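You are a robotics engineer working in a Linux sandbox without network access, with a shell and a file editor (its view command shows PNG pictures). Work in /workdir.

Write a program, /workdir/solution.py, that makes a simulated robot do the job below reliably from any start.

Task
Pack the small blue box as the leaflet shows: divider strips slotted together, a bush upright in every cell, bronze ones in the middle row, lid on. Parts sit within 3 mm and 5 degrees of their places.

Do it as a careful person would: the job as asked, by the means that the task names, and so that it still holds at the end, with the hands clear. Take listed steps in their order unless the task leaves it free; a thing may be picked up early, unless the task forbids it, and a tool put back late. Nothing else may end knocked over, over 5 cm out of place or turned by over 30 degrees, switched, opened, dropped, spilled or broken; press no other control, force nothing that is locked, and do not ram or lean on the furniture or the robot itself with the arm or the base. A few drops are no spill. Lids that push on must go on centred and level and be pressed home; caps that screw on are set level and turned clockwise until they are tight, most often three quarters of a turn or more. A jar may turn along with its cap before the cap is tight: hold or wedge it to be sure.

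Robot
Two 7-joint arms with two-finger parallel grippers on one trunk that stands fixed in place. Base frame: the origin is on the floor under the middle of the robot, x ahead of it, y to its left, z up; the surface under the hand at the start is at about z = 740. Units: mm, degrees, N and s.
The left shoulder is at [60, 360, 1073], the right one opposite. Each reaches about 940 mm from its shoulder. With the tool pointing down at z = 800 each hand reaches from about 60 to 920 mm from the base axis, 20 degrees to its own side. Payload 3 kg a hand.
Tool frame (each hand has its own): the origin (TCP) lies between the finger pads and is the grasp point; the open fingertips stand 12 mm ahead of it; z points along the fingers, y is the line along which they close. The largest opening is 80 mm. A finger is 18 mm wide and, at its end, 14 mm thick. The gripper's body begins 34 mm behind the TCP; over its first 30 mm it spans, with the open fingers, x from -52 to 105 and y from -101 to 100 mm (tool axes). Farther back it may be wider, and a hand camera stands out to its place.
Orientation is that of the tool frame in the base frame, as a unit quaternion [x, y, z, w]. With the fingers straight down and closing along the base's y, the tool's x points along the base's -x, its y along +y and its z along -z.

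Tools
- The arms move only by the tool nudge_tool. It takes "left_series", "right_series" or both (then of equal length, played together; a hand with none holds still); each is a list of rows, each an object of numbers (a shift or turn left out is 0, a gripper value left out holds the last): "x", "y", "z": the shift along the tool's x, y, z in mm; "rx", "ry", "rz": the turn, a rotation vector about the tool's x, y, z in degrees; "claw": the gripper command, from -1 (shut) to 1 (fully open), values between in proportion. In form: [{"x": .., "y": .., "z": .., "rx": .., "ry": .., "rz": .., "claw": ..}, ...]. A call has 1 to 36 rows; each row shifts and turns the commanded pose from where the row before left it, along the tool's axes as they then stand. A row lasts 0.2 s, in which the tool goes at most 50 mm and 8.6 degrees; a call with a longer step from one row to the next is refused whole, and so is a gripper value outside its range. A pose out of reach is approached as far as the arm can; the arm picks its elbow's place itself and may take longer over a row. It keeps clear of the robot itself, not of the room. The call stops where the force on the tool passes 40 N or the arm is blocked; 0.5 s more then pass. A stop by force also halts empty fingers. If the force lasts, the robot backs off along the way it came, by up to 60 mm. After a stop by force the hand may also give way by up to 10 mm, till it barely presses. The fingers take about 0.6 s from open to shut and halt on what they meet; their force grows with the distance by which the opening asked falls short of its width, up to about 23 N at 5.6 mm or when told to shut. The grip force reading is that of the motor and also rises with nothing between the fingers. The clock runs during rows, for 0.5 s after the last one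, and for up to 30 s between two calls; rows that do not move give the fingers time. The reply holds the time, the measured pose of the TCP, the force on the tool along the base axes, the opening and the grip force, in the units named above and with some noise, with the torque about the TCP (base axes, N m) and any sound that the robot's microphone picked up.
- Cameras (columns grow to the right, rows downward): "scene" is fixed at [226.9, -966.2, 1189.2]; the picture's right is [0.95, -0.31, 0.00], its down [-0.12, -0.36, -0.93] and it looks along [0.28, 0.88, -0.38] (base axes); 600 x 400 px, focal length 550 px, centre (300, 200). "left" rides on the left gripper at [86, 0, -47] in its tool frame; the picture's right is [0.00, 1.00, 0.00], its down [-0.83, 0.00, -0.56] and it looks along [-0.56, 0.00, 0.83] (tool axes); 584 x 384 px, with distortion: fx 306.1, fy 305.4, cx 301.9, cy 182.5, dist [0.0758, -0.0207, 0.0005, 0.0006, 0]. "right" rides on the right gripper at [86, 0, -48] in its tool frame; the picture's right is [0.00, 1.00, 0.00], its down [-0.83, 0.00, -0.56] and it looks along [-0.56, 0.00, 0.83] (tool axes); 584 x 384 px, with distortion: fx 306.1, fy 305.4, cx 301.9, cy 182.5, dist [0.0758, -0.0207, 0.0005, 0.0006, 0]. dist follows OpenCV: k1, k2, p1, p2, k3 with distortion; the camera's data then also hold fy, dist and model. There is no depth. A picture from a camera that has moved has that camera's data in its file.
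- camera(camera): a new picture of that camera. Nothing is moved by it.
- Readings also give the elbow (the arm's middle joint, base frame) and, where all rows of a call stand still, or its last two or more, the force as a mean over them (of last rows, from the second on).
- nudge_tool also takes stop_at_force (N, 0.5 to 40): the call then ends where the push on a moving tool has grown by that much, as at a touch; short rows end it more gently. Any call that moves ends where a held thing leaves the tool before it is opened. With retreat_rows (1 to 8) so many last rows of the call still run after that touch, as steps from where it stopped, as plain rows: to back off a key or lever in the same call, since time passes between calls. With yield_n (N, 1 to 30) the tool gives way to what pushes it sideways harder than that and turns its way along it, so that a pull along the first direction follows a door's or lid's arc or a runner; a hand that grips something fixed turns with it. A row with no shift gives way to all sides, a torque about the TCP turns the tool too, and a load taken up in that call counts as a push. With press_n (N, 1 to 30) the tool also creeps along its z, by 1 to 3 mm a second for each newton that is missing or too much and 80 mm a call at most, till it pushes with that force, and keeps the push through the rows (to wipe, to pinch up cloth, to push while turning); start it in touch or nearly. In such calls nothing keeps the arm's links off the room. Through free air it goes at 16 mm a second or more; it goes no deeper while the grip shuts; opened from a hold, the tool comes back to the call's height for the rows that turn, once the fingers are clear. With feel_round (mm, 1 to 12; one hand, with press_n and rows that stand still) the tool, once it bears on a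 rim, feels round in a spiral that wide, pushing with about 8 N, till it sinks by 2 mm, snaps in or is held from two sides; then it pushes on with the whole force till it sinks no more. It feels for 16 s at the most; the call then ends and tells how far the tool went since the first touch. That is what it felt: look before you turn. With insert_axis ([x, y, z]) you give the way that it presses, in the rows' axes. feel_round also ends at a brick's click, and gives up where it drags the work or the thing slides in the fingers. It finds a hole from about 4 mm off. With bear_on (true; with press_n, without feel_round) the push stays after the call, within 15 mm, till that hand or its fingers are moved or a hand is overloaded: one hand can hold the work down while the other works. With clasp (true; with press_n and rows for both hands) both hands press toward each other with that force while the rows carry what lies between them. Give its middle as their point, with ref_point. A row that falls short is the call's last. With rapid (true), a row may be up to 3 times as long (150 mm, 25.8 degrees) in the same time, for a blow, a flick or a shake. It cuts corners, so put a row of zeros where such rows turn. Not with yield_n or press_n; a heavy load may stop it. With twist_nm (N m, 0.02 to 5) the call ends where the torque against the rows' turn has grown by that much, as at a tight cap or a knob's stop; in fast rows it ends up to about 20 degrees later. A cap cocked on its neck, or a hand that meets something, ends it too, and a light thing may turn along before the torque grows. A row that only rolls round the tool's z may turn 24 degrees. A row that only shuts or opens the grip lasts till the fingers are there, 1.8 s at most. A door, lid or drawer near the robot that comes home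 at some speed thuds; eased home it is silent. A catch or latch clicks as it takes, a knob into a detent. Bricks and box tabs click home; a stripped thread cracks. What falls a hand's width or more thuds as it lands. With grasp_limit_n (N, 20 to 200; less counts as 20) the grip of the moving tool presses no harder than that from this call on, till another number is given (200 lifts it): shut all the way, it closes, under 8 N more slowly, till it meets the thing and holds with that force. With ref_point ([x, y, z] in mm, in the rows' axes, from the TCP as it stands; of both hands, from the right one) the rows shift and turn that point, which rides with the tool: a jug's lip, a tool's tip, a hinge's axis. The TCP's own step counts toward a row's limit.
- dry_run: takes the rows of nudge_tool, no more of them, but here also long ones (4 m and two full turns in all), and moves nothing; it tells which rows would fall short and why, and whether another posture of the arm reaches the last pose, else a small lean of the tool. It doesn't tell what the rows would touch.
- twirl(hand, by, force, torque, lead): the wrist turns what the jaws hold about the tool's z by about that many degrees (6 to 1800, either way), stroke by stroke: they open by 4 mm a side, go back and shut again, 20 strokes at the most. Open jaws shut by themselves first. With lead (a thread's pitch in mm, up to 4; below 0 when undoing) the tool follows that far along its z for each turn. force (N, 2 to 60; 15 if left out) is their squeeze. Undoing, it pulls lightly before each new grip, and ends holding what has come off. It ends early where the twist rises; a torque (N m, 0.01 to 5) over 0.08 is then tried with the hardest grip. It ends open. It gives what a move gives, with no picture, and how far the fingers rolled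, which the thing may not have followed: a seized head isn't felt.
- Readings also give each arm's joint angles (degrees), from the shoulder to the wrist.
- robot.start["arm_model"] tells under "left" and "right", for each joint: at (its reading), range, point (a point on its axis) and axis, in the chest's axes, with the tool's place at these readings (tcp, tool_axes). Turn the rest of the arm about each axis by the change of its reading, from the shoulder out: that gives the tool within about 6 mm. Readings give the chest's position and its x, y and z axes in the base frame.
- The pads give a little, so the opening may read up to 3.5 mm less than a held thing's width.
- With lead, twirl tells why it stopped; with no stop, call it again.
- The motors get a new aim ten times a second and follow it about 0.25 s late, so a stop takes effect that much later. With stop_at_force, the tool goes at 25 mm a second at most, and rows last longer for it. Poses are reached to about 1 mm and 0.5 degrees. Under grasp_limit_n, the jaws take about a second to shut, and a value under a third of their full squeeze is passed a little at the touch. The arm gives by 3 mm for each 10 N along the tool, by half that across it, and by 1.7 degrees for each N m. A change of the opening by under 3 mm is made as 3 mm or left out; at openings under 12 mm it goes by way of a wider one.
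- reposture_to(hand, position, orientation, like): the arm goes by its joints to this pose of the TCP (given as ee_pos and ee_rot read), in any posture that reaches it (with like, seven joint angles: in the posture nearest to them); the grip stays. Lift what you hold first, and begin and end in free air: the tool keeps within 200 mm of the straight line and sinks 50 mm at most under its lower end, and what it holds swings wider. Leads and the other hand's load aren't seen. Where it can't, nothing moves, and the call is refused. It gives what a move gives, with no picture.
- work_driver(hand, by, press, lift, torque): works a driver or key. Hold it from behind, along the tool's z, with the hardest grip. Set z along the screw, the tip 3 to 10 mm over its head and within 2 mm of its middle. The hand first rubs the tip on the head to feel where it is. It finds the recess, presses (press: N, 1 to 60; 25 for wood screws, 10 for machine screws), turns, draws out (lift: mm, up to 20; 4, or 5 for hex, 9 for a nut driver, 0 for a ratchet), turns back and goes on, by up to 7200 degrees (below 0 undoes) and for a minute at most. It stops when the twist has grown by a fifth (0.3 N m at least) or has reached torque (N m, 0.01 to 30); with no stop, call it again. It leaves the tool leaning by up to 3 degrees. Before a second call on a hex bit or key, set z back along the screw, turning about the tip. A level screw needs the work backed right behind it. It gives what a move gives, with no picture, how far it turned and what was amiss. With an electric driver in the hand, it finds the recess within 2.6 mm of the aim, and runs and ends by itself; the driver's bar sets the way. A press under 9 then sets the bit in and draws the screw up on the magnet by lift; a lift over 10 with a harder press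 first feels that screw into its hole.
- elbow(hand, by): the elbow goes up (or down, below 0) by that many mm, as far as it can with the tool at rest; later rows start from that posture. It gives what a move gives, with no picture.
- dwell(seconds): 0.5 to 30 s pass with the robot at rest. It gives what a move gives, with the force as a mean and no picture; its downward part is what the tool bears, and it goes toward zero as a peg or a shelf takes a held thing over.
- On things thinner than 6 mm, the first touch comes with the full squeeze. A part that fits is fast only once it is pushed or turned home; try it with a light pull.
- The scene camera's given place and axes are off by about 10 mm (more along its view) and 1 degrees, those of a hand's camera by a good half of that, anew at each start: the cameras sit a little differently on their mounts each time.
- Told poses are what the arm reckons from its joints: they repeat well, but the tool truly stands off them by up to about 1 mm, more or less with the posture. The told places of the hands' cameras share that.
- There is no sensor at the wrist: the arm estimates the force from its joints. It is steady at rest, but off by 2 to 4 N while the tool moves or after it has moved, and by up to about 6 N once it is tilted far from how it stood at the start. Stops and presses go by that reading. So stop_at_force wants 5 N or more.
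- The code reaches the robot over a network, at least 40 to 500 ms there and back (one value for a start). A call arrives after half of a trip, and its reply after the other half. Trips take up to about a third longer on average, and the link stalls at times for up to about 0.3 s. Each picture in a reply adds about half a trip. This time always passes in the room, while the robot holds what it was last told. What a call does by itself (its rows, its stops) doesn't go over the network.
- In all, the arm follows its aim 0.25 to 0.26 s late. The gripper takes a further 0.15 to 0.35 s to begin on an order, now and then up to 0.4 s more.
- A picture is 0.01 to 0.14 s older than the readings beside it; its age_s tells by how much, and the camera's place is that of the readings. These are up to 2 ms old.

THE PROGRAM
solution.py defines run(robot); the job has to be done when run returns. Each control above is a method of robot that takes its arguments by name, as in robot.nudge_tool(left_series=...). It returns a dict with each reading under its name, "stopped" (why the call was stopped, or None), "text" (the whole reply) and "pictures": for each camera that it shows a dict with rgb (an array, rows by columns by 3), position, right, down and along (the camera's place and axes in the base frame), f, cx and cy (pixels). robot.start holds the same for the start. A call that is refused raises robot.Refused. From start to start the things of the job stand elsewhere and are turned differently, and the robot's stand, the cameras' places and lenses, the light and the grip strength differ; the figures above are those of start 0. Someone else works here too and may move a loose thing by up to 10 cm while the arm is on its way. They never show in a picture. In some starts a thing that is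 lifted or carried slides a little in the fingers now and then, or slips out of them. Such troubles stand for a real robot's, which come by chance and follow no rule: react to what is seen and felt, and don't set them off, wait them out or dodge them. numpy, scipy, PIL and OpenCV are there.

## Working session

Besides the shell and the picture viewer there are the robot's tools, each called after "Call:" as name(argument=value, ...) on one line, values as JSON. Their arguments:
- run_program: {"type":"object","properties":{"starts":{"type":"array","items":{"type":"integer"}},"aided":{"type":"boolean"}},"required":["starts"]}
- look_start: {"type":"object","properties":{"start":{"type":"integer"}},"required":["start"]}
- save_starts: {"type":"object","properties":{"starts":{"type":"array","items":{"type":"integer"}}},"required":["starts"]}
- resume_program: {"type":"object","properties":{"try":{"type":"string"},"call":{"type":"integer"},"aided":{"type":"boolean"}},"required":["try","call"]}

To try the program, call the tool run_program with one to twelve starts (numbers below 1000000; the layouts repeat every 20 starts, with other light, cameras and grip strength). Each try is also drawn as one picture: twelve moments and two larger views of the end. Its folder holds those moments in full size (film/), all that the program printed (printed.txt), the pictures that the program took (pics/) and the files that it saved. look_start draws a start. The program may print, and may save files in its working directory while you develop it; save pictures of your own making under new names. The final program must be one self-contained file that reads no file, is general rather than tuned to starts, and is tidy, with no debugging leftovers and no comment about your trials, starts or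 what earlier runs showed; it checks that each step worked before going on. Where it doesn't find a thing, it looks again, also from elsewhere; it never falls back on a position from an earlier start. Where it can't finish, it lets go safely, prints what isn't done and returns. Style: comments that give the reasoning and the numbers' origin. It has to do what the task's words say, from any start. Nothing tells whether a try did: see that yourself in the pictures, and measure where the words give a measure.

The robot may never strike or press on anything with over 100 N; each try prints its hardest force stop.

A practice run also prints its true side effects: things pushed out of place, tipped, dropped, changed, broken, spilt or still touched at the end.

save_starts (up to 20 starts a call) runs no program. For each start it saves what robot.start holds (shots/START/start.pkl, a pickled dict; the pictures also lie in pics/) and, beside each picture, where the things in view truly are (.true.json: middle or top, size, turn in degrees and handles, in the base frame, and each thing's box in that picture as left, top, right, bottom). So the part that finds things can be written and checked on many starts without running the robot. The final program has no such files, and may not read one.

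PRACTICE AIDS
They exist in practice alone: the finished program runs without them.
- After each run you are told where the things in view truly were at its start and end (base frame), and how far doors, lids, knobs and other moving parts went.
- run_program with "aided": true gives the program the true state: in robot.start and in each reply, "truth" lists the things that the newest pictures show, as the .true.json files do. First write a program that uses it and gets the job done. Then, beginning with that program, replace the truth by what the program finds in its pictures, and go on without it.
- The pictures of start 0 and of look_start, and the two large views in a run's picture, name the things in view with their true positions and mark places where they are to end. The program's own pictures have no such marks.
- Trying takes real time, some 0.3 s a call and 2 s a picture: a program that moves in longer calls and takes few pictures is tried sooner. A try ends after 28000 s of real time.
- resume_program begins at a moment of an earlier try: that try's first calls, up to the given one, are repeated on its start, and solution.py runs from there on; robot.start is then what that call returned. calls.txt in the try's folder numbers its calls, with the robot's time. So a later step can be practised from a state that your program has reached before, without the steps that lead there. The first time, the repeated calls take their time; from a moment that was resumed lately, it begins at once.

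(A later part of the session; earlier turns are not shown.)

```bash
cd /workdir; cat dev/p1.py
```

```text
"""Pack the small blue box: two long strips, three short strips, four bronze bushes in the
middle row, eight steel bushes, lid (the leaflet's order).

The left hand sets the strips and the lid, the right hand the bushes. Everything is found with
the hand cameras, which are first calibrated on the box. Units: mm, degrees, N; base frame.
"""
from itertools import islice, permutations, takewhile

import cv2
import numpy as np
from scipy.ndimage import gaussian_filter, map_coordinates, maximum_filter
from scipy.spatial import cKDTree
from scipy.spatial.transform import Rotation

# Sizes of the parts, measured in calibrated pictures.
TABLE = 740.0                             # bench top, from the task; refined per arm
BOX = np.array([178.5, 134.5, 46.6])      # outside; the box's own x runs along its long side
WALL = 2.8
FLOOR = 3.5                               # the box's floor above the bench
PITCH = 44.0                              # from cell to cell and from strip to strip
STRIP_LENGTH = {"long": 171.6, "short": 127.6}
STRIP_HEIGHT, STRIP_THICK = 32.0, 3.0
SLOT_MOUTH = 3.8                          # half the width of a slot at its chamfered mouth
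RACK = np.array([111.0, 140.0, 15.0])     # its x runs along the grooves
RACK_TOP = 38.0                           # top edge of a strip that stands in the rack
RACK_PITCH = 30.0
BUSH_OUT, BUSH_IN, BUSH_HEIGHT = 18.0, 14.0, 40.0
LID = np.array([185.0, 141.0])
SKIRT = 7.7                               # how far the lid comes down over the box's walls
HANDLE = np.array([54.8, 13.3, 16.3])     # as its outline shows it, edges rounded off
HANDLE_TOP = 29.2                         # above the lower edge of the skirt
BENCH_COLOUR = np.array([190.0, 158.0, 115.0])   # pictures are balanced to give the bench this

UP = np.array([0.0, 0.0, 1.0])


class Setback(Exception):
    """A step went wrong; it can be tried again after a fresh look."""


# ---------------------------------------------------------------------------- geometry

def turn(axis, degrees):
    return Rotation.from_euler(axis, degrees, degrees=True).as_matrix()


def rotvec(degrees):
    return Rotation.from_rotvec(degrees, degrees=True).as_matrix()


def as_rotvec(matrix):
    return Rotation.from_matrix(matrix).as_rotvec(degrees=True)


def heading(degrees):
    return np.array([np.cos(np.radians(degrees)), np.sin(np.radians(degrees)), 0.0])


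def bearing(vector):
    return np.degrees(np.arctan2(vector[1], vector[0]))


def wrap(angle, period=360.0):
    return (angle + period / 2) % period - period / 2


def at(point, z):
    return np.array([point[0], point[1], z], float)


def apart(a, b):
    return float(np.hypot(a[0] - b[0], a[1] - b[1]))


def distances(points, place):
    """From each of many points to one place, as seen from above."""
    return np.linalg.norm(points[..., :2] - place[:2], axis=-1)


class Pose:
    """A frame: origin p and axes R (columns)."""

    def __init__(self, p, R):
        self.p, self.R = np.array(p, float), np.array(R, float)

    @staticmethod
    def flat(x, y, z, yaw):
        return Pose([x, y, z], turn("z", yaw))

    @property
    def yaw(self):
        return bearing(self.R[:, 0])

    def __call__(self, points):
        return np.asarray(points, float) @ self.R.T + self.p

    def __mul__(self, other):
        return Pose(self(other.p), self.R @ other.R)

    def inverse(self):
        return Pose(-self.p @ self.R, self.R.T)

    def local(self, points):
        return (np.asarray(points, float) - self.p) @ self.R

    def shifted(self, by):
        return Pose(self.p + by, self.R)

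    def raised(self, by):
        return self.shifted(by * UP)

    def spun(self, degrees):
        return Pose(self.p, self.R @ turn("z", degrees))

    def nudged(self, six):
        """Shifted and turned in its own axes by x, y, z, rx, ry, rz."""
        return self * Pose(six[:3], rotvec(six[3:6]))


def tool_pose(point, yaw, pitch=0.0):
    """Fingers down. The camera looks toward the yaw; the pitch tips its view downward."""
    return Pose(point, turn("z", yaw) @ turn("y", pitch + 180.0))


def tool_yaw(pose):
    return bearing(pose.R[:, 1]) - 90.0


def box_place(x, y, height, yaw=0.0):
    return Pose.flat(x * PITCH, y * PITCH, FLOOR + height, yaw)


# The leaflet's order. Places are in the box's frame, at the top of a strip or a bush.
STRIP_PLACES = ([("long", box_place(0, y, STRIP_HEIGHT)) for y in (-0.5, 0.5)]
                + [("short", box_place(x, 0, STRIP_HEIGHT, 90)) for x in (0, -1, 1)])
BUSH_PLACES = [("steel" if y else "bronze", box_place(x, y, BUSH_HEIGHT))
               for y in (0, -1, 1) for x in (-1.5, 1.5, -0.5, 0.5)]
LID_PLACE = Pose.flat(0, 0, BOX[2] - SKIRT, 0)


# ---------------------------------------------------------------------------- pictures

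class View:
    """One picture of a hand camera, corrected by that arm's latest calibration."""

    def __init__(self, picture, arm):
        self.arm = arm
        self.raw = picture["rgb"]
        axes = np.array([picture["right"], picture["down"], picture["along"]]).T
        self.told = Pose(picture["position"], Rotation.from_matrix(axes).as_matrix())
        self.f = np.array([picture["f"], picture.get("fy", picture["f"])])
        # The centre is told from the picture's corner; array indices count pixel middles.
        self.centre = np.array([picture["cx"], picture["cy"]]) - 0.5
        self.dist = np.array(picture.get("dist", np.zeros(5)), float)
        self.opening = arm.opening

    @property
    def rgb(self):
        return self.raw * self.arm.balance.astype(np.float32)

    @property
    def camera(self):
        return self.told.shifted(-self.arm.offset) * self.arm.camera_error

    @property
    def tool(self):
        return self.told.shifted(-self.arm.offset) * self.arm.mount.inverse()

    def project(self, points):
        q = self.camera.local(points)
        depth = np.maximum(q[..., 2], 1.0)
        x, y = q[..., 0] / depth, q[..., 1] / depth
        k1, k2, p1, p2, k3 = self.dist
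        r2 = np.minimum(x * x + y * y, 2.0)   # the polynomial folds back outside the picture
        gain = 1 + r2 * (k1 + r2 * (k2 + r2 * k3))
        u = x * gain + 2 * p1 * x * y + p2 * (r2 + 2 * x * x)
        v = y * gain + p1 * (r2 + 2 * y * y) + 2 * p2 * x * y
        return np.stack([u, v], -1) * self.f + self.centre

    def rays(self, pixels):
        """The directions in which these pixels look."""
        plane = cv2.undistortPoints(((pixels - self.centre) / self.f).reshape(-1, 1, 2),
                                    np.eye(3), self.dist).reshape(pixels.shape)
        return np.insert(plane, 2, 1.0, axis=-1) @ self.camera.R.T

    def outline(self, points, margin=0):
        """Mask of the pixels that a convex body covers."""
        mask = np.zeros(self.raw.shape[:2], np.uint8)
        pixels = np.clip(self.project(points), -3000, 3000).astype(np.float32)
        cv2.fillConvexPoly(mask, np.round(cv2.convexHull(pixels)).astype(np.int32), 1)
        return cv2.dilate(mask, np.ones((2 * margin + 1,) * 2, np.uint8)) > 0

    def clear(self, load=None):
        """Mask of the pixels hidden neither by the fingers nor by a load (tool frame)."""
        hidden = np.zeros(self.raw.shape[:2], bool)
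        for side in (-1, 1):
            for section in (((13, 14), (-9, 16)), ((-8, 16), (-34, 34))):    # (z, thickness)
                corners = [[x, side * (self.opening / 2 + y), z] for z, thick in section
                           for x in (-10, 10) for y in (-1, thick)]
                hidden |= self.outline(self.tool(corners), 3)
        if load is not None:
            hidden |= self.outline(self.tool(load), 4)
        return ~hidden

    def sample(self, image, pixels, outside=np.nan):
        where = [pixels[..., 1], pixels[..., 0]]
        if image.ndim == 2:
            return map_coordinates(image, where, output=np.float32, order=1, cval=outside)
        return np.stack([self.sample(image[..., c], pixels, outside) for c in range(3)], -1)

    def sees(self, points, clear=None):
        clear = self.clear() if clear is None else clear
        return self.sample(clear.astype(np.float32), self.project(points), 0.0) > 0.99

    def rectified(self, points):
        """The picture laid on a grid of points, and where on the grid it shows something."""
        pixels = self.project(points).astype(np.float32)
        image = cv2.remap(self.rgb, pixels, None, cv2.INTER_LINEAR,
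                          borderMode=cv2.BORDER_REPLICATE)
        return image, cv2.remap(self.clear().astype(np.float32), pixels, None,
                                cv2.INTER_LINEAR) > 0.99


class Grid:
    """A level raster; rows run along the base's x and columns along its y."""

    def __init__(self, low, high, step):
        self.low, self.step = np.array(low[:2], float), step
        xs, ys = (np.arange(low[i], high[i], step) for i in (0, 1))
        self.xy = np.stack(np.meshgrid(xs, ys, indexing="ij"), -1)
        self.shape = self.xy.shape[:2]

    def points(self, z):
        return np.dstack([self.xy, np.full(self.shape, z)])

    def share(self, views, z, test):
        """For each cell, the share of the views in which test(colour) holds, and their count."""
        hits, count = np.zeros(self.shape), np.zeros(self.shape)
        for view in views:
            image, seen = view.rectified(self.points(z))
            hits += test(image) & seen
            count += seen
        return hits / np.maximum(count, 1), count

    def blobs(self, mask):
        """Area, middle, long side, short side and yaw of each blob, the largest first."""
        count, labels, stats, _ = cv2.connectedComponentsWithStats(mask.astype(np.uint8))
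        found = []
        for k in range(1, count):
            area = stats[k, cv2.CC_STAT_AREA] * self.step ** 2
            if area > 100:
                middle, (a, b), yaw = cv2.minAreaRect(self.xy[labels == k].astype(np.float32))
                found.append((area, np.array(middle), max(a, b) + self.step,
                              min(a, b) + self.step, yaw if a > b else yaw + 90))
        return sorted(found, key=lambda blob: -blob[0])


# All of the bench that the hands can work on.
BENCH = Grid((230, -680), (1030, 560), 2.0)


def warmth(rgb):
    """Red against blue, whatever the brightness: -1 is pure blue, 0 grey, 1 pure orange."""
    return (rgb[..., 0] - rgb[..., 2]) / (rgb[..., 0] + rgb[..., 2] + 8.0)


def is_blue(rgb):
    return warmth(rgb) < -0.35


# ---------------------------------------------------------------------------- edge fitting

class Edges:
    """Points on a model's edges, each with the edge's direction and a way out of the face."""

    def __init__(self, points, along, outward):
        self.points = np.array(points, float).reshape(-1, 3)
        self.along = np.broadcast_to(np.array(along, float), self.points.shape)
        self.outward = np.broadcast_to(np.array(outward, float), self.points.shape)

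    @staticmethod
    def line(a, b, outward, step):
        a, b = np.array(a, float), np.array(b, float)
        length = np.linalg.norm(b - a)
        return Edges(np.linspace(a, b, max(3, int(length / step))), (b - a) / length, outward)

    @staticmethod
    def circle(radius, z, sign, count=72):
        rays = np.array([heading(a) for a in np.arange(count) * 360.0 / count])
        return Edges(rays * radius + z * UP, np.cross(UP, rays), sign * rays)

    @staticmethod
    def join(parts):
        return Edges(*(np.vstack([getattr(part, name) for part in parts])
                       for name in ("points", "along", "outward")))


def block_outline(size, eye, base=0.0, trim=3.0, step=2.5, grazing=(0.0,)):
    """The edges of a block that make its outline as seen from eye (in the block's frame).

    A side face counts as seen from a certain slope on; grazing lists the slopes to allow for.
    """
    half = size / 2
    middle = (base + half[2]) * UP
    eye, parts = eye - middle, []
    limits = [half + slope * abs(eye[2]) * np.array([1, 1, 0]) for slope in grazing]
    for axis in range(3):
        i, j = (k for k in range(3) if k != axis)
        for si in (-1, 1):
            for sj in (-1, 1):
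                if any((si * eye[i] > limit[i]) != (sj * eye[j] > limit[j]) for limit in limits):
                    out = si * np.eye(3)[i] + sj * np.eye(3)[j]
                    run = np.eye(3)[axis] * (half[axis] - trim)
                    parts.append(Edges.line(middle + out * half - run, middle + out * half + run,
                                            out, step))
    return Edges.join(parts)


def blue_border(steps, inside, outside):
    """How strongly a colour step leads from a blue thing to something that isn't blue."""
    within, beyond = inside[..., 2] - inside[..., 0], outside[..., 2] - outside[..., 0]
    return (steps[..., 0] - steps[..., 2]) * (within > 5) * (beyond < 0.6 * within)


def darker_outside(steps, inside, outside):
    return -steps.mean(-1)


def any_border(steps, inside, outside):
    return np.sqrt((steps ** 2).mean(-1))


def search_edges(view, clear, pose, edges, contrast, reach):
    """Look across each model edge, reach pixels to either side, for the real one.

    Returns the visible model points, the pixels found, the edges' normals in the picture and
    the strength of each find.
    """
    pixels = view.project(pose(edges.points))
    tangent = view.project(pose(edges.points + 0.2 * edges.along)) - pixels
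    normal = tangent[:, ::-1] * [1, -1] / (np.linalg.norm(tangent, axis=1)[:, None] + 1e-9)
    out = view.project(pose(edges.points + 0.2 * edges.outward)) - pixels
    normal *= np.where((out * normal).sum(1) < 0, -1, 1)[:, None]
    offsets = np.arange(-reach - 4, reach + 4.1, 0.5)
    track = pixels[:, None] + offsets[:, None] * normal[:, None]
    free = view.sample(clear.astype(np.float32), track, 0.0) > 0.99
    visible = free[:, np.abs(offsets) <= 4].all(1)
    colours = view.sample(view.rgb, track[visible], 0.0)
    free = free[visible, :-8] & free[visible, 8:]
    offsets = offsets[4:-4]
    # A step is taken over 2 pixels, the colours on its two sides 2 pixels away from it.
    response = free * np.maximum(contrast(colours[:, 6:-2] - colours[:, 2:-6],
                                          colours[:, :-8], colours[:, 8:]), 0)
    nearness = np.exp(-0.5 * (offsets / reach) ** 2) * (np.abs(offsets) <= reach)
    peaks = response >= maximum_filter(response, (1, 5))
    window = (response * peaks * nearness).argmax(1).clip(3, len(offsets) - 4)[:, None]
    window = window + np.arange(-3, 4)
    around = np.take_along_axis(response, window, 1)
    strength = around[:, 3]
    weight = np.maximum(around - 0.5 * strength[:, None], 0) + 1e-9
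    shift = (weight * offsets[window]).sum(1) / weight.sum(1)
    found = pixels[visible] + shift[:, None] * normal[visible]
    return edges.points[visible], found, normal[visible], strength


class Fit:
    """Moves a model until its edges lie on those in the pictures.

    place(x, view) gives the model's pose for the parameters x, and edges(eye) its edges as
    seen from a point in its own frame. spread says how far each parameter may plausibly be
    from its first value. Afterwards share is the part of the visible edge points that lie
    within snug pixels of the model, and doubt is each parameter's standard error.
    """

    def __init__(self, views, place, edges, contrast, first, spread, reaches,
                 load=None, least=6.0, snug=1.0):
        first, spread = np.array(first, float), np.array(spread, float)
        clear = [view.clear(load) for view in views]
        self.x, self.share, self.count, self.doubt = first, 0.0, 0, spread
        for reach in reaches:
            finds, visible = [], 0
            for view, mask in zip(views, clear):
                pose = place(self.x, view)
                points, pixels, normal, strength = search_edges(
                    view, mask, pose, edges(pose.local(view.camera.p)), contrast, reach)
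                good = strength > least
                visible += len(good)
                finds.append((view, points[good], pixels[good], normal[good]))

            def misfit(x):
                return np.concatenate([((view.project(place(x, view)(points)) - pixels)
                                        * normal).sum(1) for view, points, pixels, normal in finds])

            # Cauchy weights, renewed a few times, let stray finds fade out.
            scale = max(0.4, reach / 6)
            for _ in range(4):
                error = misfit(self.x)
                slope = np.array([misfit(self.x + 0.01 * e) - error
                                  for e in np.eye(len(first))]).T / 0.01
                weight = 1 / (1 + (error / scale) ** 2)
                normal_matrix = (slope.T * weight) @ slope + np.diag(spread ** -2)
                pull = slope.T @ (weight * error) + (self.x - first) / spread ** 2
                self.x = self.x - np.linalg.solve(normal_matrix, pull)
            self.count = int((np.abs(misfit(self.x)) < snug).sum())
            self.share = self.count / max(visible, 1)
            self.doubt = np.sqrt(np.diag(np.linalg.inv(normal_matrix)))
```

```bash
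cd /workdir; cat dev/p2.py
```

```text
# ---------------------------------------------------------------------------- the box

# Seen at under 15 degrees, a glossy blue face may mirror the bench and pass for it.
MIRRORING = np.tan(np.radians(15))


def box_edges(eye):
    return block_outline(BOX, eye, grazing=(0.0, MIRRORING))


def spot_box(views, bench):
    """Rough middle and yaw of the box: the one large blue patch on the bench, or None."""
    blue, _ = BENCH.share(views, TABLE + 30, is_blue)
    cell = cv2.getStructuringElement(cv2.MORPH_ELLIPSE, (21, 21))    # bridges packed bushes
    patches = cv2.morphologyEx((blue > 0.4).astype(np.uint8), cv2.MORPH_CLOSE, cell)
    for _, middle, length, width, yaw in BENCH.blobs(patches):
        if 165 < length < 235 and 120 < width < 190 and bench.margin(middle) > 30:
            return Pose.flat(*middle, TABLE, yaw)
    return None


def best_fit(make, guess, radius):
    """The fit that starts at the guess if it is good, else the best of those round it."""
    fits = [make(guess.p)]
    if fits[0].share < 0.68 or apart(fits[0].x, guess.p) > radius / 2:
        fits += [make(guess.p + radius * heading(d)) for d in range(0, 360, 60)]
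    return max(fits, key=lambda fit: fit.count * (1 - 0.01 * apart(fit.x, guess.p)))


def fit_box(views, guess, load=None):
    """The box's pose from its outline, or None where the pictures don't fix it.

    Its height is left a little free, since the arm's error changes with its posture.
    """
    def make(start):
        return Fit(views, lambda x, _: Pose.flat(*x), box_edges, blue_border,
                   [*start[:2], views[0].arm.table, guess.yaw], [20, 20, 1, 20], (20, 10, 5, 2.5),
                   load)

    fit = best_fit(make, guess, 6)
    if fit.share < 0.6 or fit.count < 40 or fit.doubt.max() > 0.9:
        return None
    return Pose.flat(*fit.x)


def calibrate(arm, views, guess):
    """Find how the camera truly sits on its hand, and the bench's height for this arm.

    The box stands still while the hand turns and tips, so only the right correction makes all
    its outlines agree. Returns the box's pose, or None where they don't agree.
    """
    def place(x, _):
        arm.camera_error = Pose(x[4:7], rotvec(x[7:10]))
        return Pose.flat(*x[:4])

    def make(start):
        # The mount is off by some 6 mm and 0.6 degrees (the task). Hundreds of edge points
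        # share each picture's pose error, so the spreads are narrowed to keep their say.
        return Fit(views, place, box_edges, blue_border, [*start[:2], TABLE, guess.yaw] + [0] * 6,
                   [20, 20, 0.2, 20, 3, 3, 3, 0.5, 0.5, 0.5], (40, 30, 30, 20, 12, 6, 3, 2.5),
                   least=12)

    before = arm.camera_error
    fit = best_fit(make, guess, 10)
    if fit.share < 0.6:
        arm.camera_error = before
        return None
    arm.table = fit.x[2]
    return place(fit.x, None)


# ---------------------------------------------------------------------------- bushes

# The rim is chamfered by a millimetre, so its edges lie that much under its top.
RIM_EDGES = Edges.join([Edges.circle(BUSH_IN, -1, -1), Edges.circle(BUSH_OUT, -1, 1)])


def ring_score(view, grid, z):
    """How much a bush's rim at height z stands out, for a middle at each cell of the grid.

    All the way round, a rim is lighter than the bore and unlike what lies outside it.
    """
    image, seen = view.rectified(grid.points(z))
    image, seen = np.log(image + 10), seen.astype(np.float32)
    total, count = np.zeros(grid.shape, np.float32), np.zeros(grid.shape, np.float32)
    rays = [heading(a) / grid.step for a in range(0, 360, 15)]
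    for ray in rays:
        def moved(source, radius):
            shift = np.array([[1, 0, -radius * ray[1]], [0, 1, -radius * ray[0]]])
            return cv2.warpAffine(source, shift, grid.shape[::-1])
        bore, rim, beyond = (moved(image, r) for r in (BUSH_IN - 2, BUSH_IN + 2, BUSH_OUT + 2.5))
        lighter = np.clip((rim - bore).max(-1) / 0.3, -1, 1)
        unlike = np.clip(np.ptp(rim - beyond, axis=-1) / 0.2 + (rim - beyond).max(-1) / 0.4, 0, 1)
        valid = moved(seen, BUSH_OUT + 2.5) > 0.99
        total += valid * lighter * (0.4 + 0.6 * unlike)
        count += valid
    return total / np.maximum(count, 0.85 * len(rays))


class Bush:
    """An upright bush: its middle, how surely it was seen (up to 2) and its warmth."""

    def __init__(self, middle, quality, tint):
        self.middle, self.quality, self.tint = middle, quality, tint

    @property
    def kind(self):
        # Steel mirrors the bench and measures up to 0.36; bronze measures 0.46 or more.
        return "bronze" if self.tint > 0.41 else "steel"


def spot_bushes(view, low, high, z):
    """The upright bushes that one picture shows between two corners, their rims at height z."""
    grid = Grid(low, high, 1.5)
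    score = ring_score(view, grid, z)
    smooth = gaussian_filter(score, 1.0)
    peaks = (score > 0.7) & (smooth >= maximum_filter(smooth, 15))
    bushes = []
    for guess, ring in zip(grid.xy[peaks], score[peaks]):
        size = 200 / np.linalg.norm(view.camera.p - at(guess, z))    # pixels grow when near
        fit = Fit([view], lambda x, _: Pose.flat(x[0], x[1], z, 0), lambda eye: RIM_EDGES,
                  any_border, guess, [10, 10], (max(4, 4 * size), max(2.5, 2 * size), 2),
                  snug=max(1.0, size))
        # A rim in full view scores over 0.9 and other things under 0.8; between them, a rim
        # that is partly hidden still fits well where it shows.
        if ring > 0.85 or (ring > 0.7 and fit.share > 0.62):
            # A rim may glint white, so its warmest parts count, and those of the bore too.
            top = np.vstack([Edges.circle(r, z, 1).points for r in (8, 10, 12, 14, 16, 17)])
            top += at(fit.x, 0)
            tints = warmth(view.sample(view.rgb, view.project(top[view.sees(top)])))
            bushes.append(Bush(fit.x, ring + fit.share, np.percentile(tints, 90)))
    return bushes


def bush_body():
    return np.vstack([Edges.circle(BUSH_OUT, z, 1, 24).points for z in (0, -BUSH_HEIGHT)])


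def merge_bushes(sightings):
    """One bush for each group of sightings, the surest first."""
    bushes = []
    for seen in sorted(sightings, key=lambda bush: -bush.quality):
        if all(apart(bush.middle, seen.middle) > 2 * BUSH_IN for bush in bushes):
            tints = [twin.tint for twin in sightings if apart(twin.middle, seen.middle) < 6]
            bushes.append(Bush(seen.middle, seen.quality, np.median(tints)))
    return bushes


def read_cells(views, box, known):
    """For each cell, the bush that stands in it (its middle in the box's frame), or None.

    Unless one is known to have gone in, two pictures have to agree: from one side, a bush
    that lies on top can pass for it.
    """
    rims = box.p[2] + FLOOR + BUSH_HEIGHT
    seen = [bush for view in views for bush in spot_bushes(view, box.p - 125, box.p + 125, rims)]
    cells = []
    for (_, place), before in zip(BUSH_PLACES, known):
        near = [bush for bush in seen if apart(bush.middle, box(place.p)) < 5]
        if len(near) < (1 if before else 2):
            cells.append(None)
            continue
        middle = np.median([box.local(at(bush.middle, rims))[:2] for bush in near], axis=0)
        # With blue below them instead of the bench, both kinds measure 0.1 colder.
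        cells.append(Bush(middle, 2.0, np.median([bush.tint for bush in near]) + 0.1))
    return cells


# ---------------------------------------------------------------------------- bench and leaflet

def balance(arm, views):
    """Take out this camera's cast and brightness: most of the bench's middle is bare."""
    middle = Grid((540, -500), (700, 400), 6.0).points(TABLE)
    arm.balance = np.ones(3)
    colours = np.vstack([image[seen] for image, seen in (v.rectified(middle) for v in views)])
    arm.balance = BENCH_COLOUR / np.median(colours[warmth(colours) > 0.1], axis=0)


def brightness(rgb):
    return rgb.sum(-1) / BENCH_COLOUR.sum()


def is_bench(rgb):
    return (np.abs(warmth(rgb) - warmth(BENCH_COLOUR)) < 0.075) & (brightness(rgb) > 0.5)


def is_paper(rgb):
    return (np.abs(warmth(rgb) - 0.03) < 0.12) & (brightness(rgb) > 0.6)


class Bench:
    """The bench's near and side edges, and the leaflet that leans at its back."""

    LEAFLET_RUN = 0.53      # it leans back by 28 degrees: so much for each mm of height

    def __init__(self, views):
        bare, count = BENCH.share(views, TABLE, is_bench)
        xs, ys = BENCH.xy[:, 0, 0], BENCH.xy[0, :, 1]
        rows = bare[:, (ys > -550) & (ys < 400)].mean(1) > 0.4
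        self.near = xs[np.convolve(rows, np.ones(10), "same").argmax()]
        columns = bare[(xs > self.near + 20) & (xs < self.near + 350)].mean(0) > 0.6
        self.right, self.left = ys[columns].min(), ys[columns].max()
        paper, _ = BENCH.share(views, TABLE, is_paper)
        paper = (paper > 0.6) & (ys > self.right + 30) & (ys < self.left - 30)
        # The leaflet is 420 wide; its blank lower margin is the first wide band of white.
        wide = (paper.sum(1) * BENCH.step > 200) & (xs > self.near + 300)
        if not wide.any():
            raise Setback("the leaflet wasn't found")
        band = np.abs(xs - xs[wide.argmax()]) < 36
        foot = paper[band].any(0).astype(float)
        middle = ys[np.convolve(foot, np.ones(int(420 / BENCH.step)), "same").argmax()]
        self.leaflet = middle - 225, middle + 225
        # It may stand a few degrees askew, so each half of its foot is measured.
        front = xs[band][paper[band].argmax(0)]
        right, left = (np.median(front[np.abs(ys - middle - y) < 80]) for y in (-100, 100))
        self.back, self.skew = (right + left) / 2 - 4, np.clip((left - right) / 200, -0.2, 0.2)

    def leaflet_gap(self, points):
        """How far the nearest of the points stays from the leaflet."""
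        x, y, z = np.asarray(points).reshape(-1, 3).T
        foot = self.back + self.skew * (y - np.mean(self.leaflet))
        before = foot + (z - TABLE) * self.LEAFLET_RUN - x
        return np.max([before, self.leaflet[0] - y, y - self.leaflet[1]], axis=0).min()

    def margin(self, points):
        """How far points lie inside the free part of the bench."""
        x, y = points[..., 0], points[..., 1]
        return np.min([x - self.near, self.back - x, y - self.right, self.left - y], axis=0)


# ---------------------------------------------------------------------------- strips

def top_edges(kind):
    """The long edges of a strip's top face. Its frame lies in the middle of that face."""
    half, thick = STRIP_LENGTH[kind] / 2, STRIP_THICK / 2
    slots = (-PITCH, 0, PITCH) if kind == "long" else ()
    cuts = [-half, *(slot + side * SLOT_MOUTH for slot in slots for side in (-1, 1)), half]
    return Edges.join([Edges.line([a + 1.5, side * thick, 0], [b - 1.5, side * thick, 0],
                                  [0, side, 0], 1.0)
                       for a, b in zip(cuts[::2], cuts[1::2]) for side in (-1, 1)])


def spot_rack(views, bench):
    """The rack's middle and yaw (x along its grooves).

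    It is the largest dark brown patch. Its yaw is that at which the light top edges of the
    strips fall on lines RACK_PITCH apart.
    """
    def is_dark(rgb):
        # The light is uneven, so the bench within 90 mm sets the measure.
        light = brightness(rgb) * is_bench(rgb)
        around = cv2.morphologyEx(light, cv2.MORPH_CLOSE, np.ones((91, 91)))
        return (brightness(rgb) < 0.68 * around) & (warmth(rgb) > 0.03)

    dark, _ = BENCH.share(views, TABLE + RACK[2], is_dark)
    dark *= bench.margin(BENCH.xy) > 5
    middle = BENCH.xy.reshape(-1, 2)[gaussian_filter(dark, 35 / BENCH.step).argmax()]
    grid = Grid(middle - 140, middle + 140, 1.0)
    ridges, count = np.zeros((2, *grid.shape))
    for view in views:
        image, seen = view.rectified(grid.points(view.arm.table + RACK_TOP))
        ridges += seen * cv2.morphologyEx(np.log(brightness(image) + 0.05), cv2.MORPH_TOPHAT,
                                          cv2.getStructuringElement(cv2.MORPH_ELLIPSE, (9, 9)))
        count += seen
    ridges = gaussian_filter(ridges / np.maximum(count, 1), 1.0)

    def sweep(yaw, along, across):
        cells = 140 + across[:, None, None] * heading(yaw + 90) + along[:, None] * heading(yaw)
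        return map_coordinates(ridges, [cells[..., 0], cells[..., 1]], order=1)

    comb = np.arange(4 * RACK_PITCH + 1) % RACK_PITCH == 0
    yaws = np.arange(-180, 0, 1.0)
    scores = np.array([np.correlate(sweep(yaw, np.arange(-45, 46, 3), np.arange(-90, 91)).mean(1),
                                    comb, "valid") for yaw in yaws])
    best, shift = np.unravel_index(scores.argmax(), scores.shape)
    return Pose.flat(*middle, TABLE, yaws[best]).nudged([0, shift - 30, 0, 0, 0, 0])


def centre_rack(view, rack):
    """Correct the rack's place along its grooves by its two ends, seen from near; or None.

    It is darker than the bench and, unlike a shadow, redder. At the end nearer to the camera
    the end face shows too, so the far end is the one to go by.
    """
    if (rack.p - view.camera.p) @ rack.R[:, 0] < 0:
        rack = rack.spun(180)
    along = np.arange(-RACK[0] / 2 - 35, RACK[0] / 2 + 35.1)
    points = rack([[[x, y, RACK[2]] for x in along] for y in range(-50, 51, 2)])
    red, green, _ = np.log(view.sample(view.rgb + 1, view.project(points), 1.0)).T
    rise = np.correlate(np.median(3 * (red - green) - green, 1), [-1, -1, -1, 0, 1, 1, 1], "same")
    span = int(RACK[0]) + 2
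    near, far = np.minimum(maximum_filter(rise, 7)[:-span], 1.2), -rise[span:]
    best = (near * far * (far > 0))[4:-4].argmax() + 4
    if min(near[best], far[best]) < 0.4:
        return None
    return rack.nudged([along[best + span] - RACK[0] / 2, 0, 0, 0, 0, 0])


def grooves(rack):
    """The poses that strips have in the rack."""
    return [rack.nudged([0, groove * RACK_PITCH, RACK_TOP, 0, 0, 0]) for groove in range(-2, 3)]


def strips_in_rack(views, rack):
    """Kind and pose of each strip that stands in the rack: long ones are grey, short ones tan."""
    strips = []
    for pose in grooves(rack):
        tops, lifts = [], []
        for view in views:
            lines = pose([[[x, y, 0] for x in range(-38, 39, 4)] for y in (-2, -1, 0, 1, 2, -9, 9)])
            if view.sees(lines).all():
                colours = np.median(view.sample(view.rgb, view.project(lines)), axis=1)
                top = colours[brightness(colours[:5]).argmax()]
                tops.append(warmth(top))
                lifts.append(brightness(top) / brightness(colours[5:]).mean())
        if tops and np.median(lifts) > 1.3:
            strips.append(("long" if np.median(tops) < 0.2 else "short", pose))
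    return strips


def fit_strip(view, kind, guess, reaches=(20, 8, 3)):
    """A standing strip's pose from its light top face (not its place along itself), or None."""
    def place(x, _):
        return guess.nudged([0, x[0], 0, 0, 0, x[1]])

    fit = Fit([view], place, lambda eye: top_edges(kind), darker_outside, [0, 0], [5, 5],
              reaches, least=10)
    # In its place it scores 0.7 or more; shifted along itself or raised, about 0.5.
    return place(fit.x, view) if fit.share > 0.6 and fit.count > 40 else None


def top_share(views, kind, pose):
    """How much of a standing strip's light top face shows at a pose: about 0.9, or else 0.1."""
    fit = Fit(views, lambda x, _: pose.nudged([0, x[0], x[1], 0, 0, x[2]]),
              lambda eye: top_edges(kind), darker_outside, [0] * 3, [2, 2, 2], (5, 3), least=10)
    return fit.share * (np.abs(fit.x).max() < 3)


def strip_top(kind, beyond=0.0):
    half = STRIP_LENGTH[kind] / 2 + beyond
    return Edges.line([-half, 0, 0], [half, 0, 0], UP, 5.0).points


def strip_body(kind):
    half = STRIP_LENGTH[kind] / 2
    return np.array([[x, y, z] for x in (-half, half) for y in (-1.5, 1.5)
                     for z in (0, -STRIP_HEIGHT)])


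def held_strip(view, kind, guess):
    """Where a strip sits in the fingers (tool frame), seen against the blue box; or None.

    The camera lies almost in the strip's plane. It sees the near end's lower corner, which
    tells the place along the strip, and the strip's width, which tells its distance.
    """
    end = np.sign(guess.R[0, 0])
    size = np.array([STRIP_LENGTH[kind], STRIP_THICK, STRIP_HEIGHT])
    shifts = np.arange(-12, 12.1, 0.25)
    corner = (view.tool * guess)([[[end * (size[0] / 2 + s - 1), y, 1 - STRIP_HEIGHT]
                                   for s in shifts] for y in np.arange(-2.5, 2.6, 0.5)])
    bare = ~(warmth(view.sample(view.rgb, view.project(corner))) > -0.2).any(0)
    if bare[0] or not bare.any():
        return None
    guess = guess.nudged([end * shifts[bare.argmax()], 0, 0, 0, 0, 0])

    def edges(eye):
        outline = block_outline(size, eye, -STRIP_HEIGHT, trim=0.5, step=0.7)
        near = guess(outline.points)[:, 0] > 33      # farther on, the fingers are behind it
        return Edges(outline.points[near], outline.along[near], -outline.outward[near])

    def place(x, _):
        return view.tool * guess.nudged([*x[:3], 0, x[3], 0])      # the pads keep it in their plane

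    fit = Fit([view], place, edges, blue_border, [0] * 4, [2, 1, 1, 1], (8, 4, 2.5), least=12)
    # Against the blue, the light end looks half a millimetre longer than it is.
    held = view.tool.inverse() * place(fit.x - [end * 0.5, 0, 0, 0], view)
    return held if fit.share > 0.45 else None


# ---------------------------------------------------------------------------- the lid

def handle_edges(eye):
    """The lid is clear, so it is told by its blue handle. Its frame lies level with its foot."""
    return block_outline(HANDLE, eye, HANDLE_TOP - HANDLE[2], step=1.0, grazing=(MIRRORING,))


def handle_body():
    return np.array([[x, y, HANDLE_TOP - z] for x in (-28, 28) for y in (-7, 7) for z in (0, 18)])


def on_bench(lid):
    return lid.p[2] < TABLE + 5


def fit_lid(views, guess):
    """The lid's pose, or None. Off the bench its height and lean are fitted too."""
    if on_bench(guess):
        guess = Pose.flat(*guess.p[:2], views[0].arm.table, guess.yaw)
    loose = 0.01 if on_bench(guess) else 8
    fit = Fit(views, lambda x, _: guess.nudged(x), handle_edges, blue_border, [0] * 6,
              [10, 10, loose, loose, loose, 10], (10, 5, 2.5), least=12, snug=1.5)
    if fit.share < 0.6 or fit.count < 40 or fit.doubt.max() > 2:
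        return None
    return guess.nudged(fit.x)


def spot_lid(views, bench):
    """The lid on the bench, on the box or half-way between, or None."""
    for z in TABLE + LID_PLACE.p[2] * np.array([0, 1.1, 0.6]):
        blue, _ = BENCH.share(views, z + HANDLE_TOP - 5, is_blue)
        for _, middle, length, width, yaw in BENCH.blobs(blue > 0.55):
            if 42 < length < 80 and width < 35 and bench.leaflet_gap(at(middle, TABLE)) > 20:
                lid = fit_lid(views, Pose.flat(*middle, z, yaw))
                if lid is not None:
                    return lid
    return None
```

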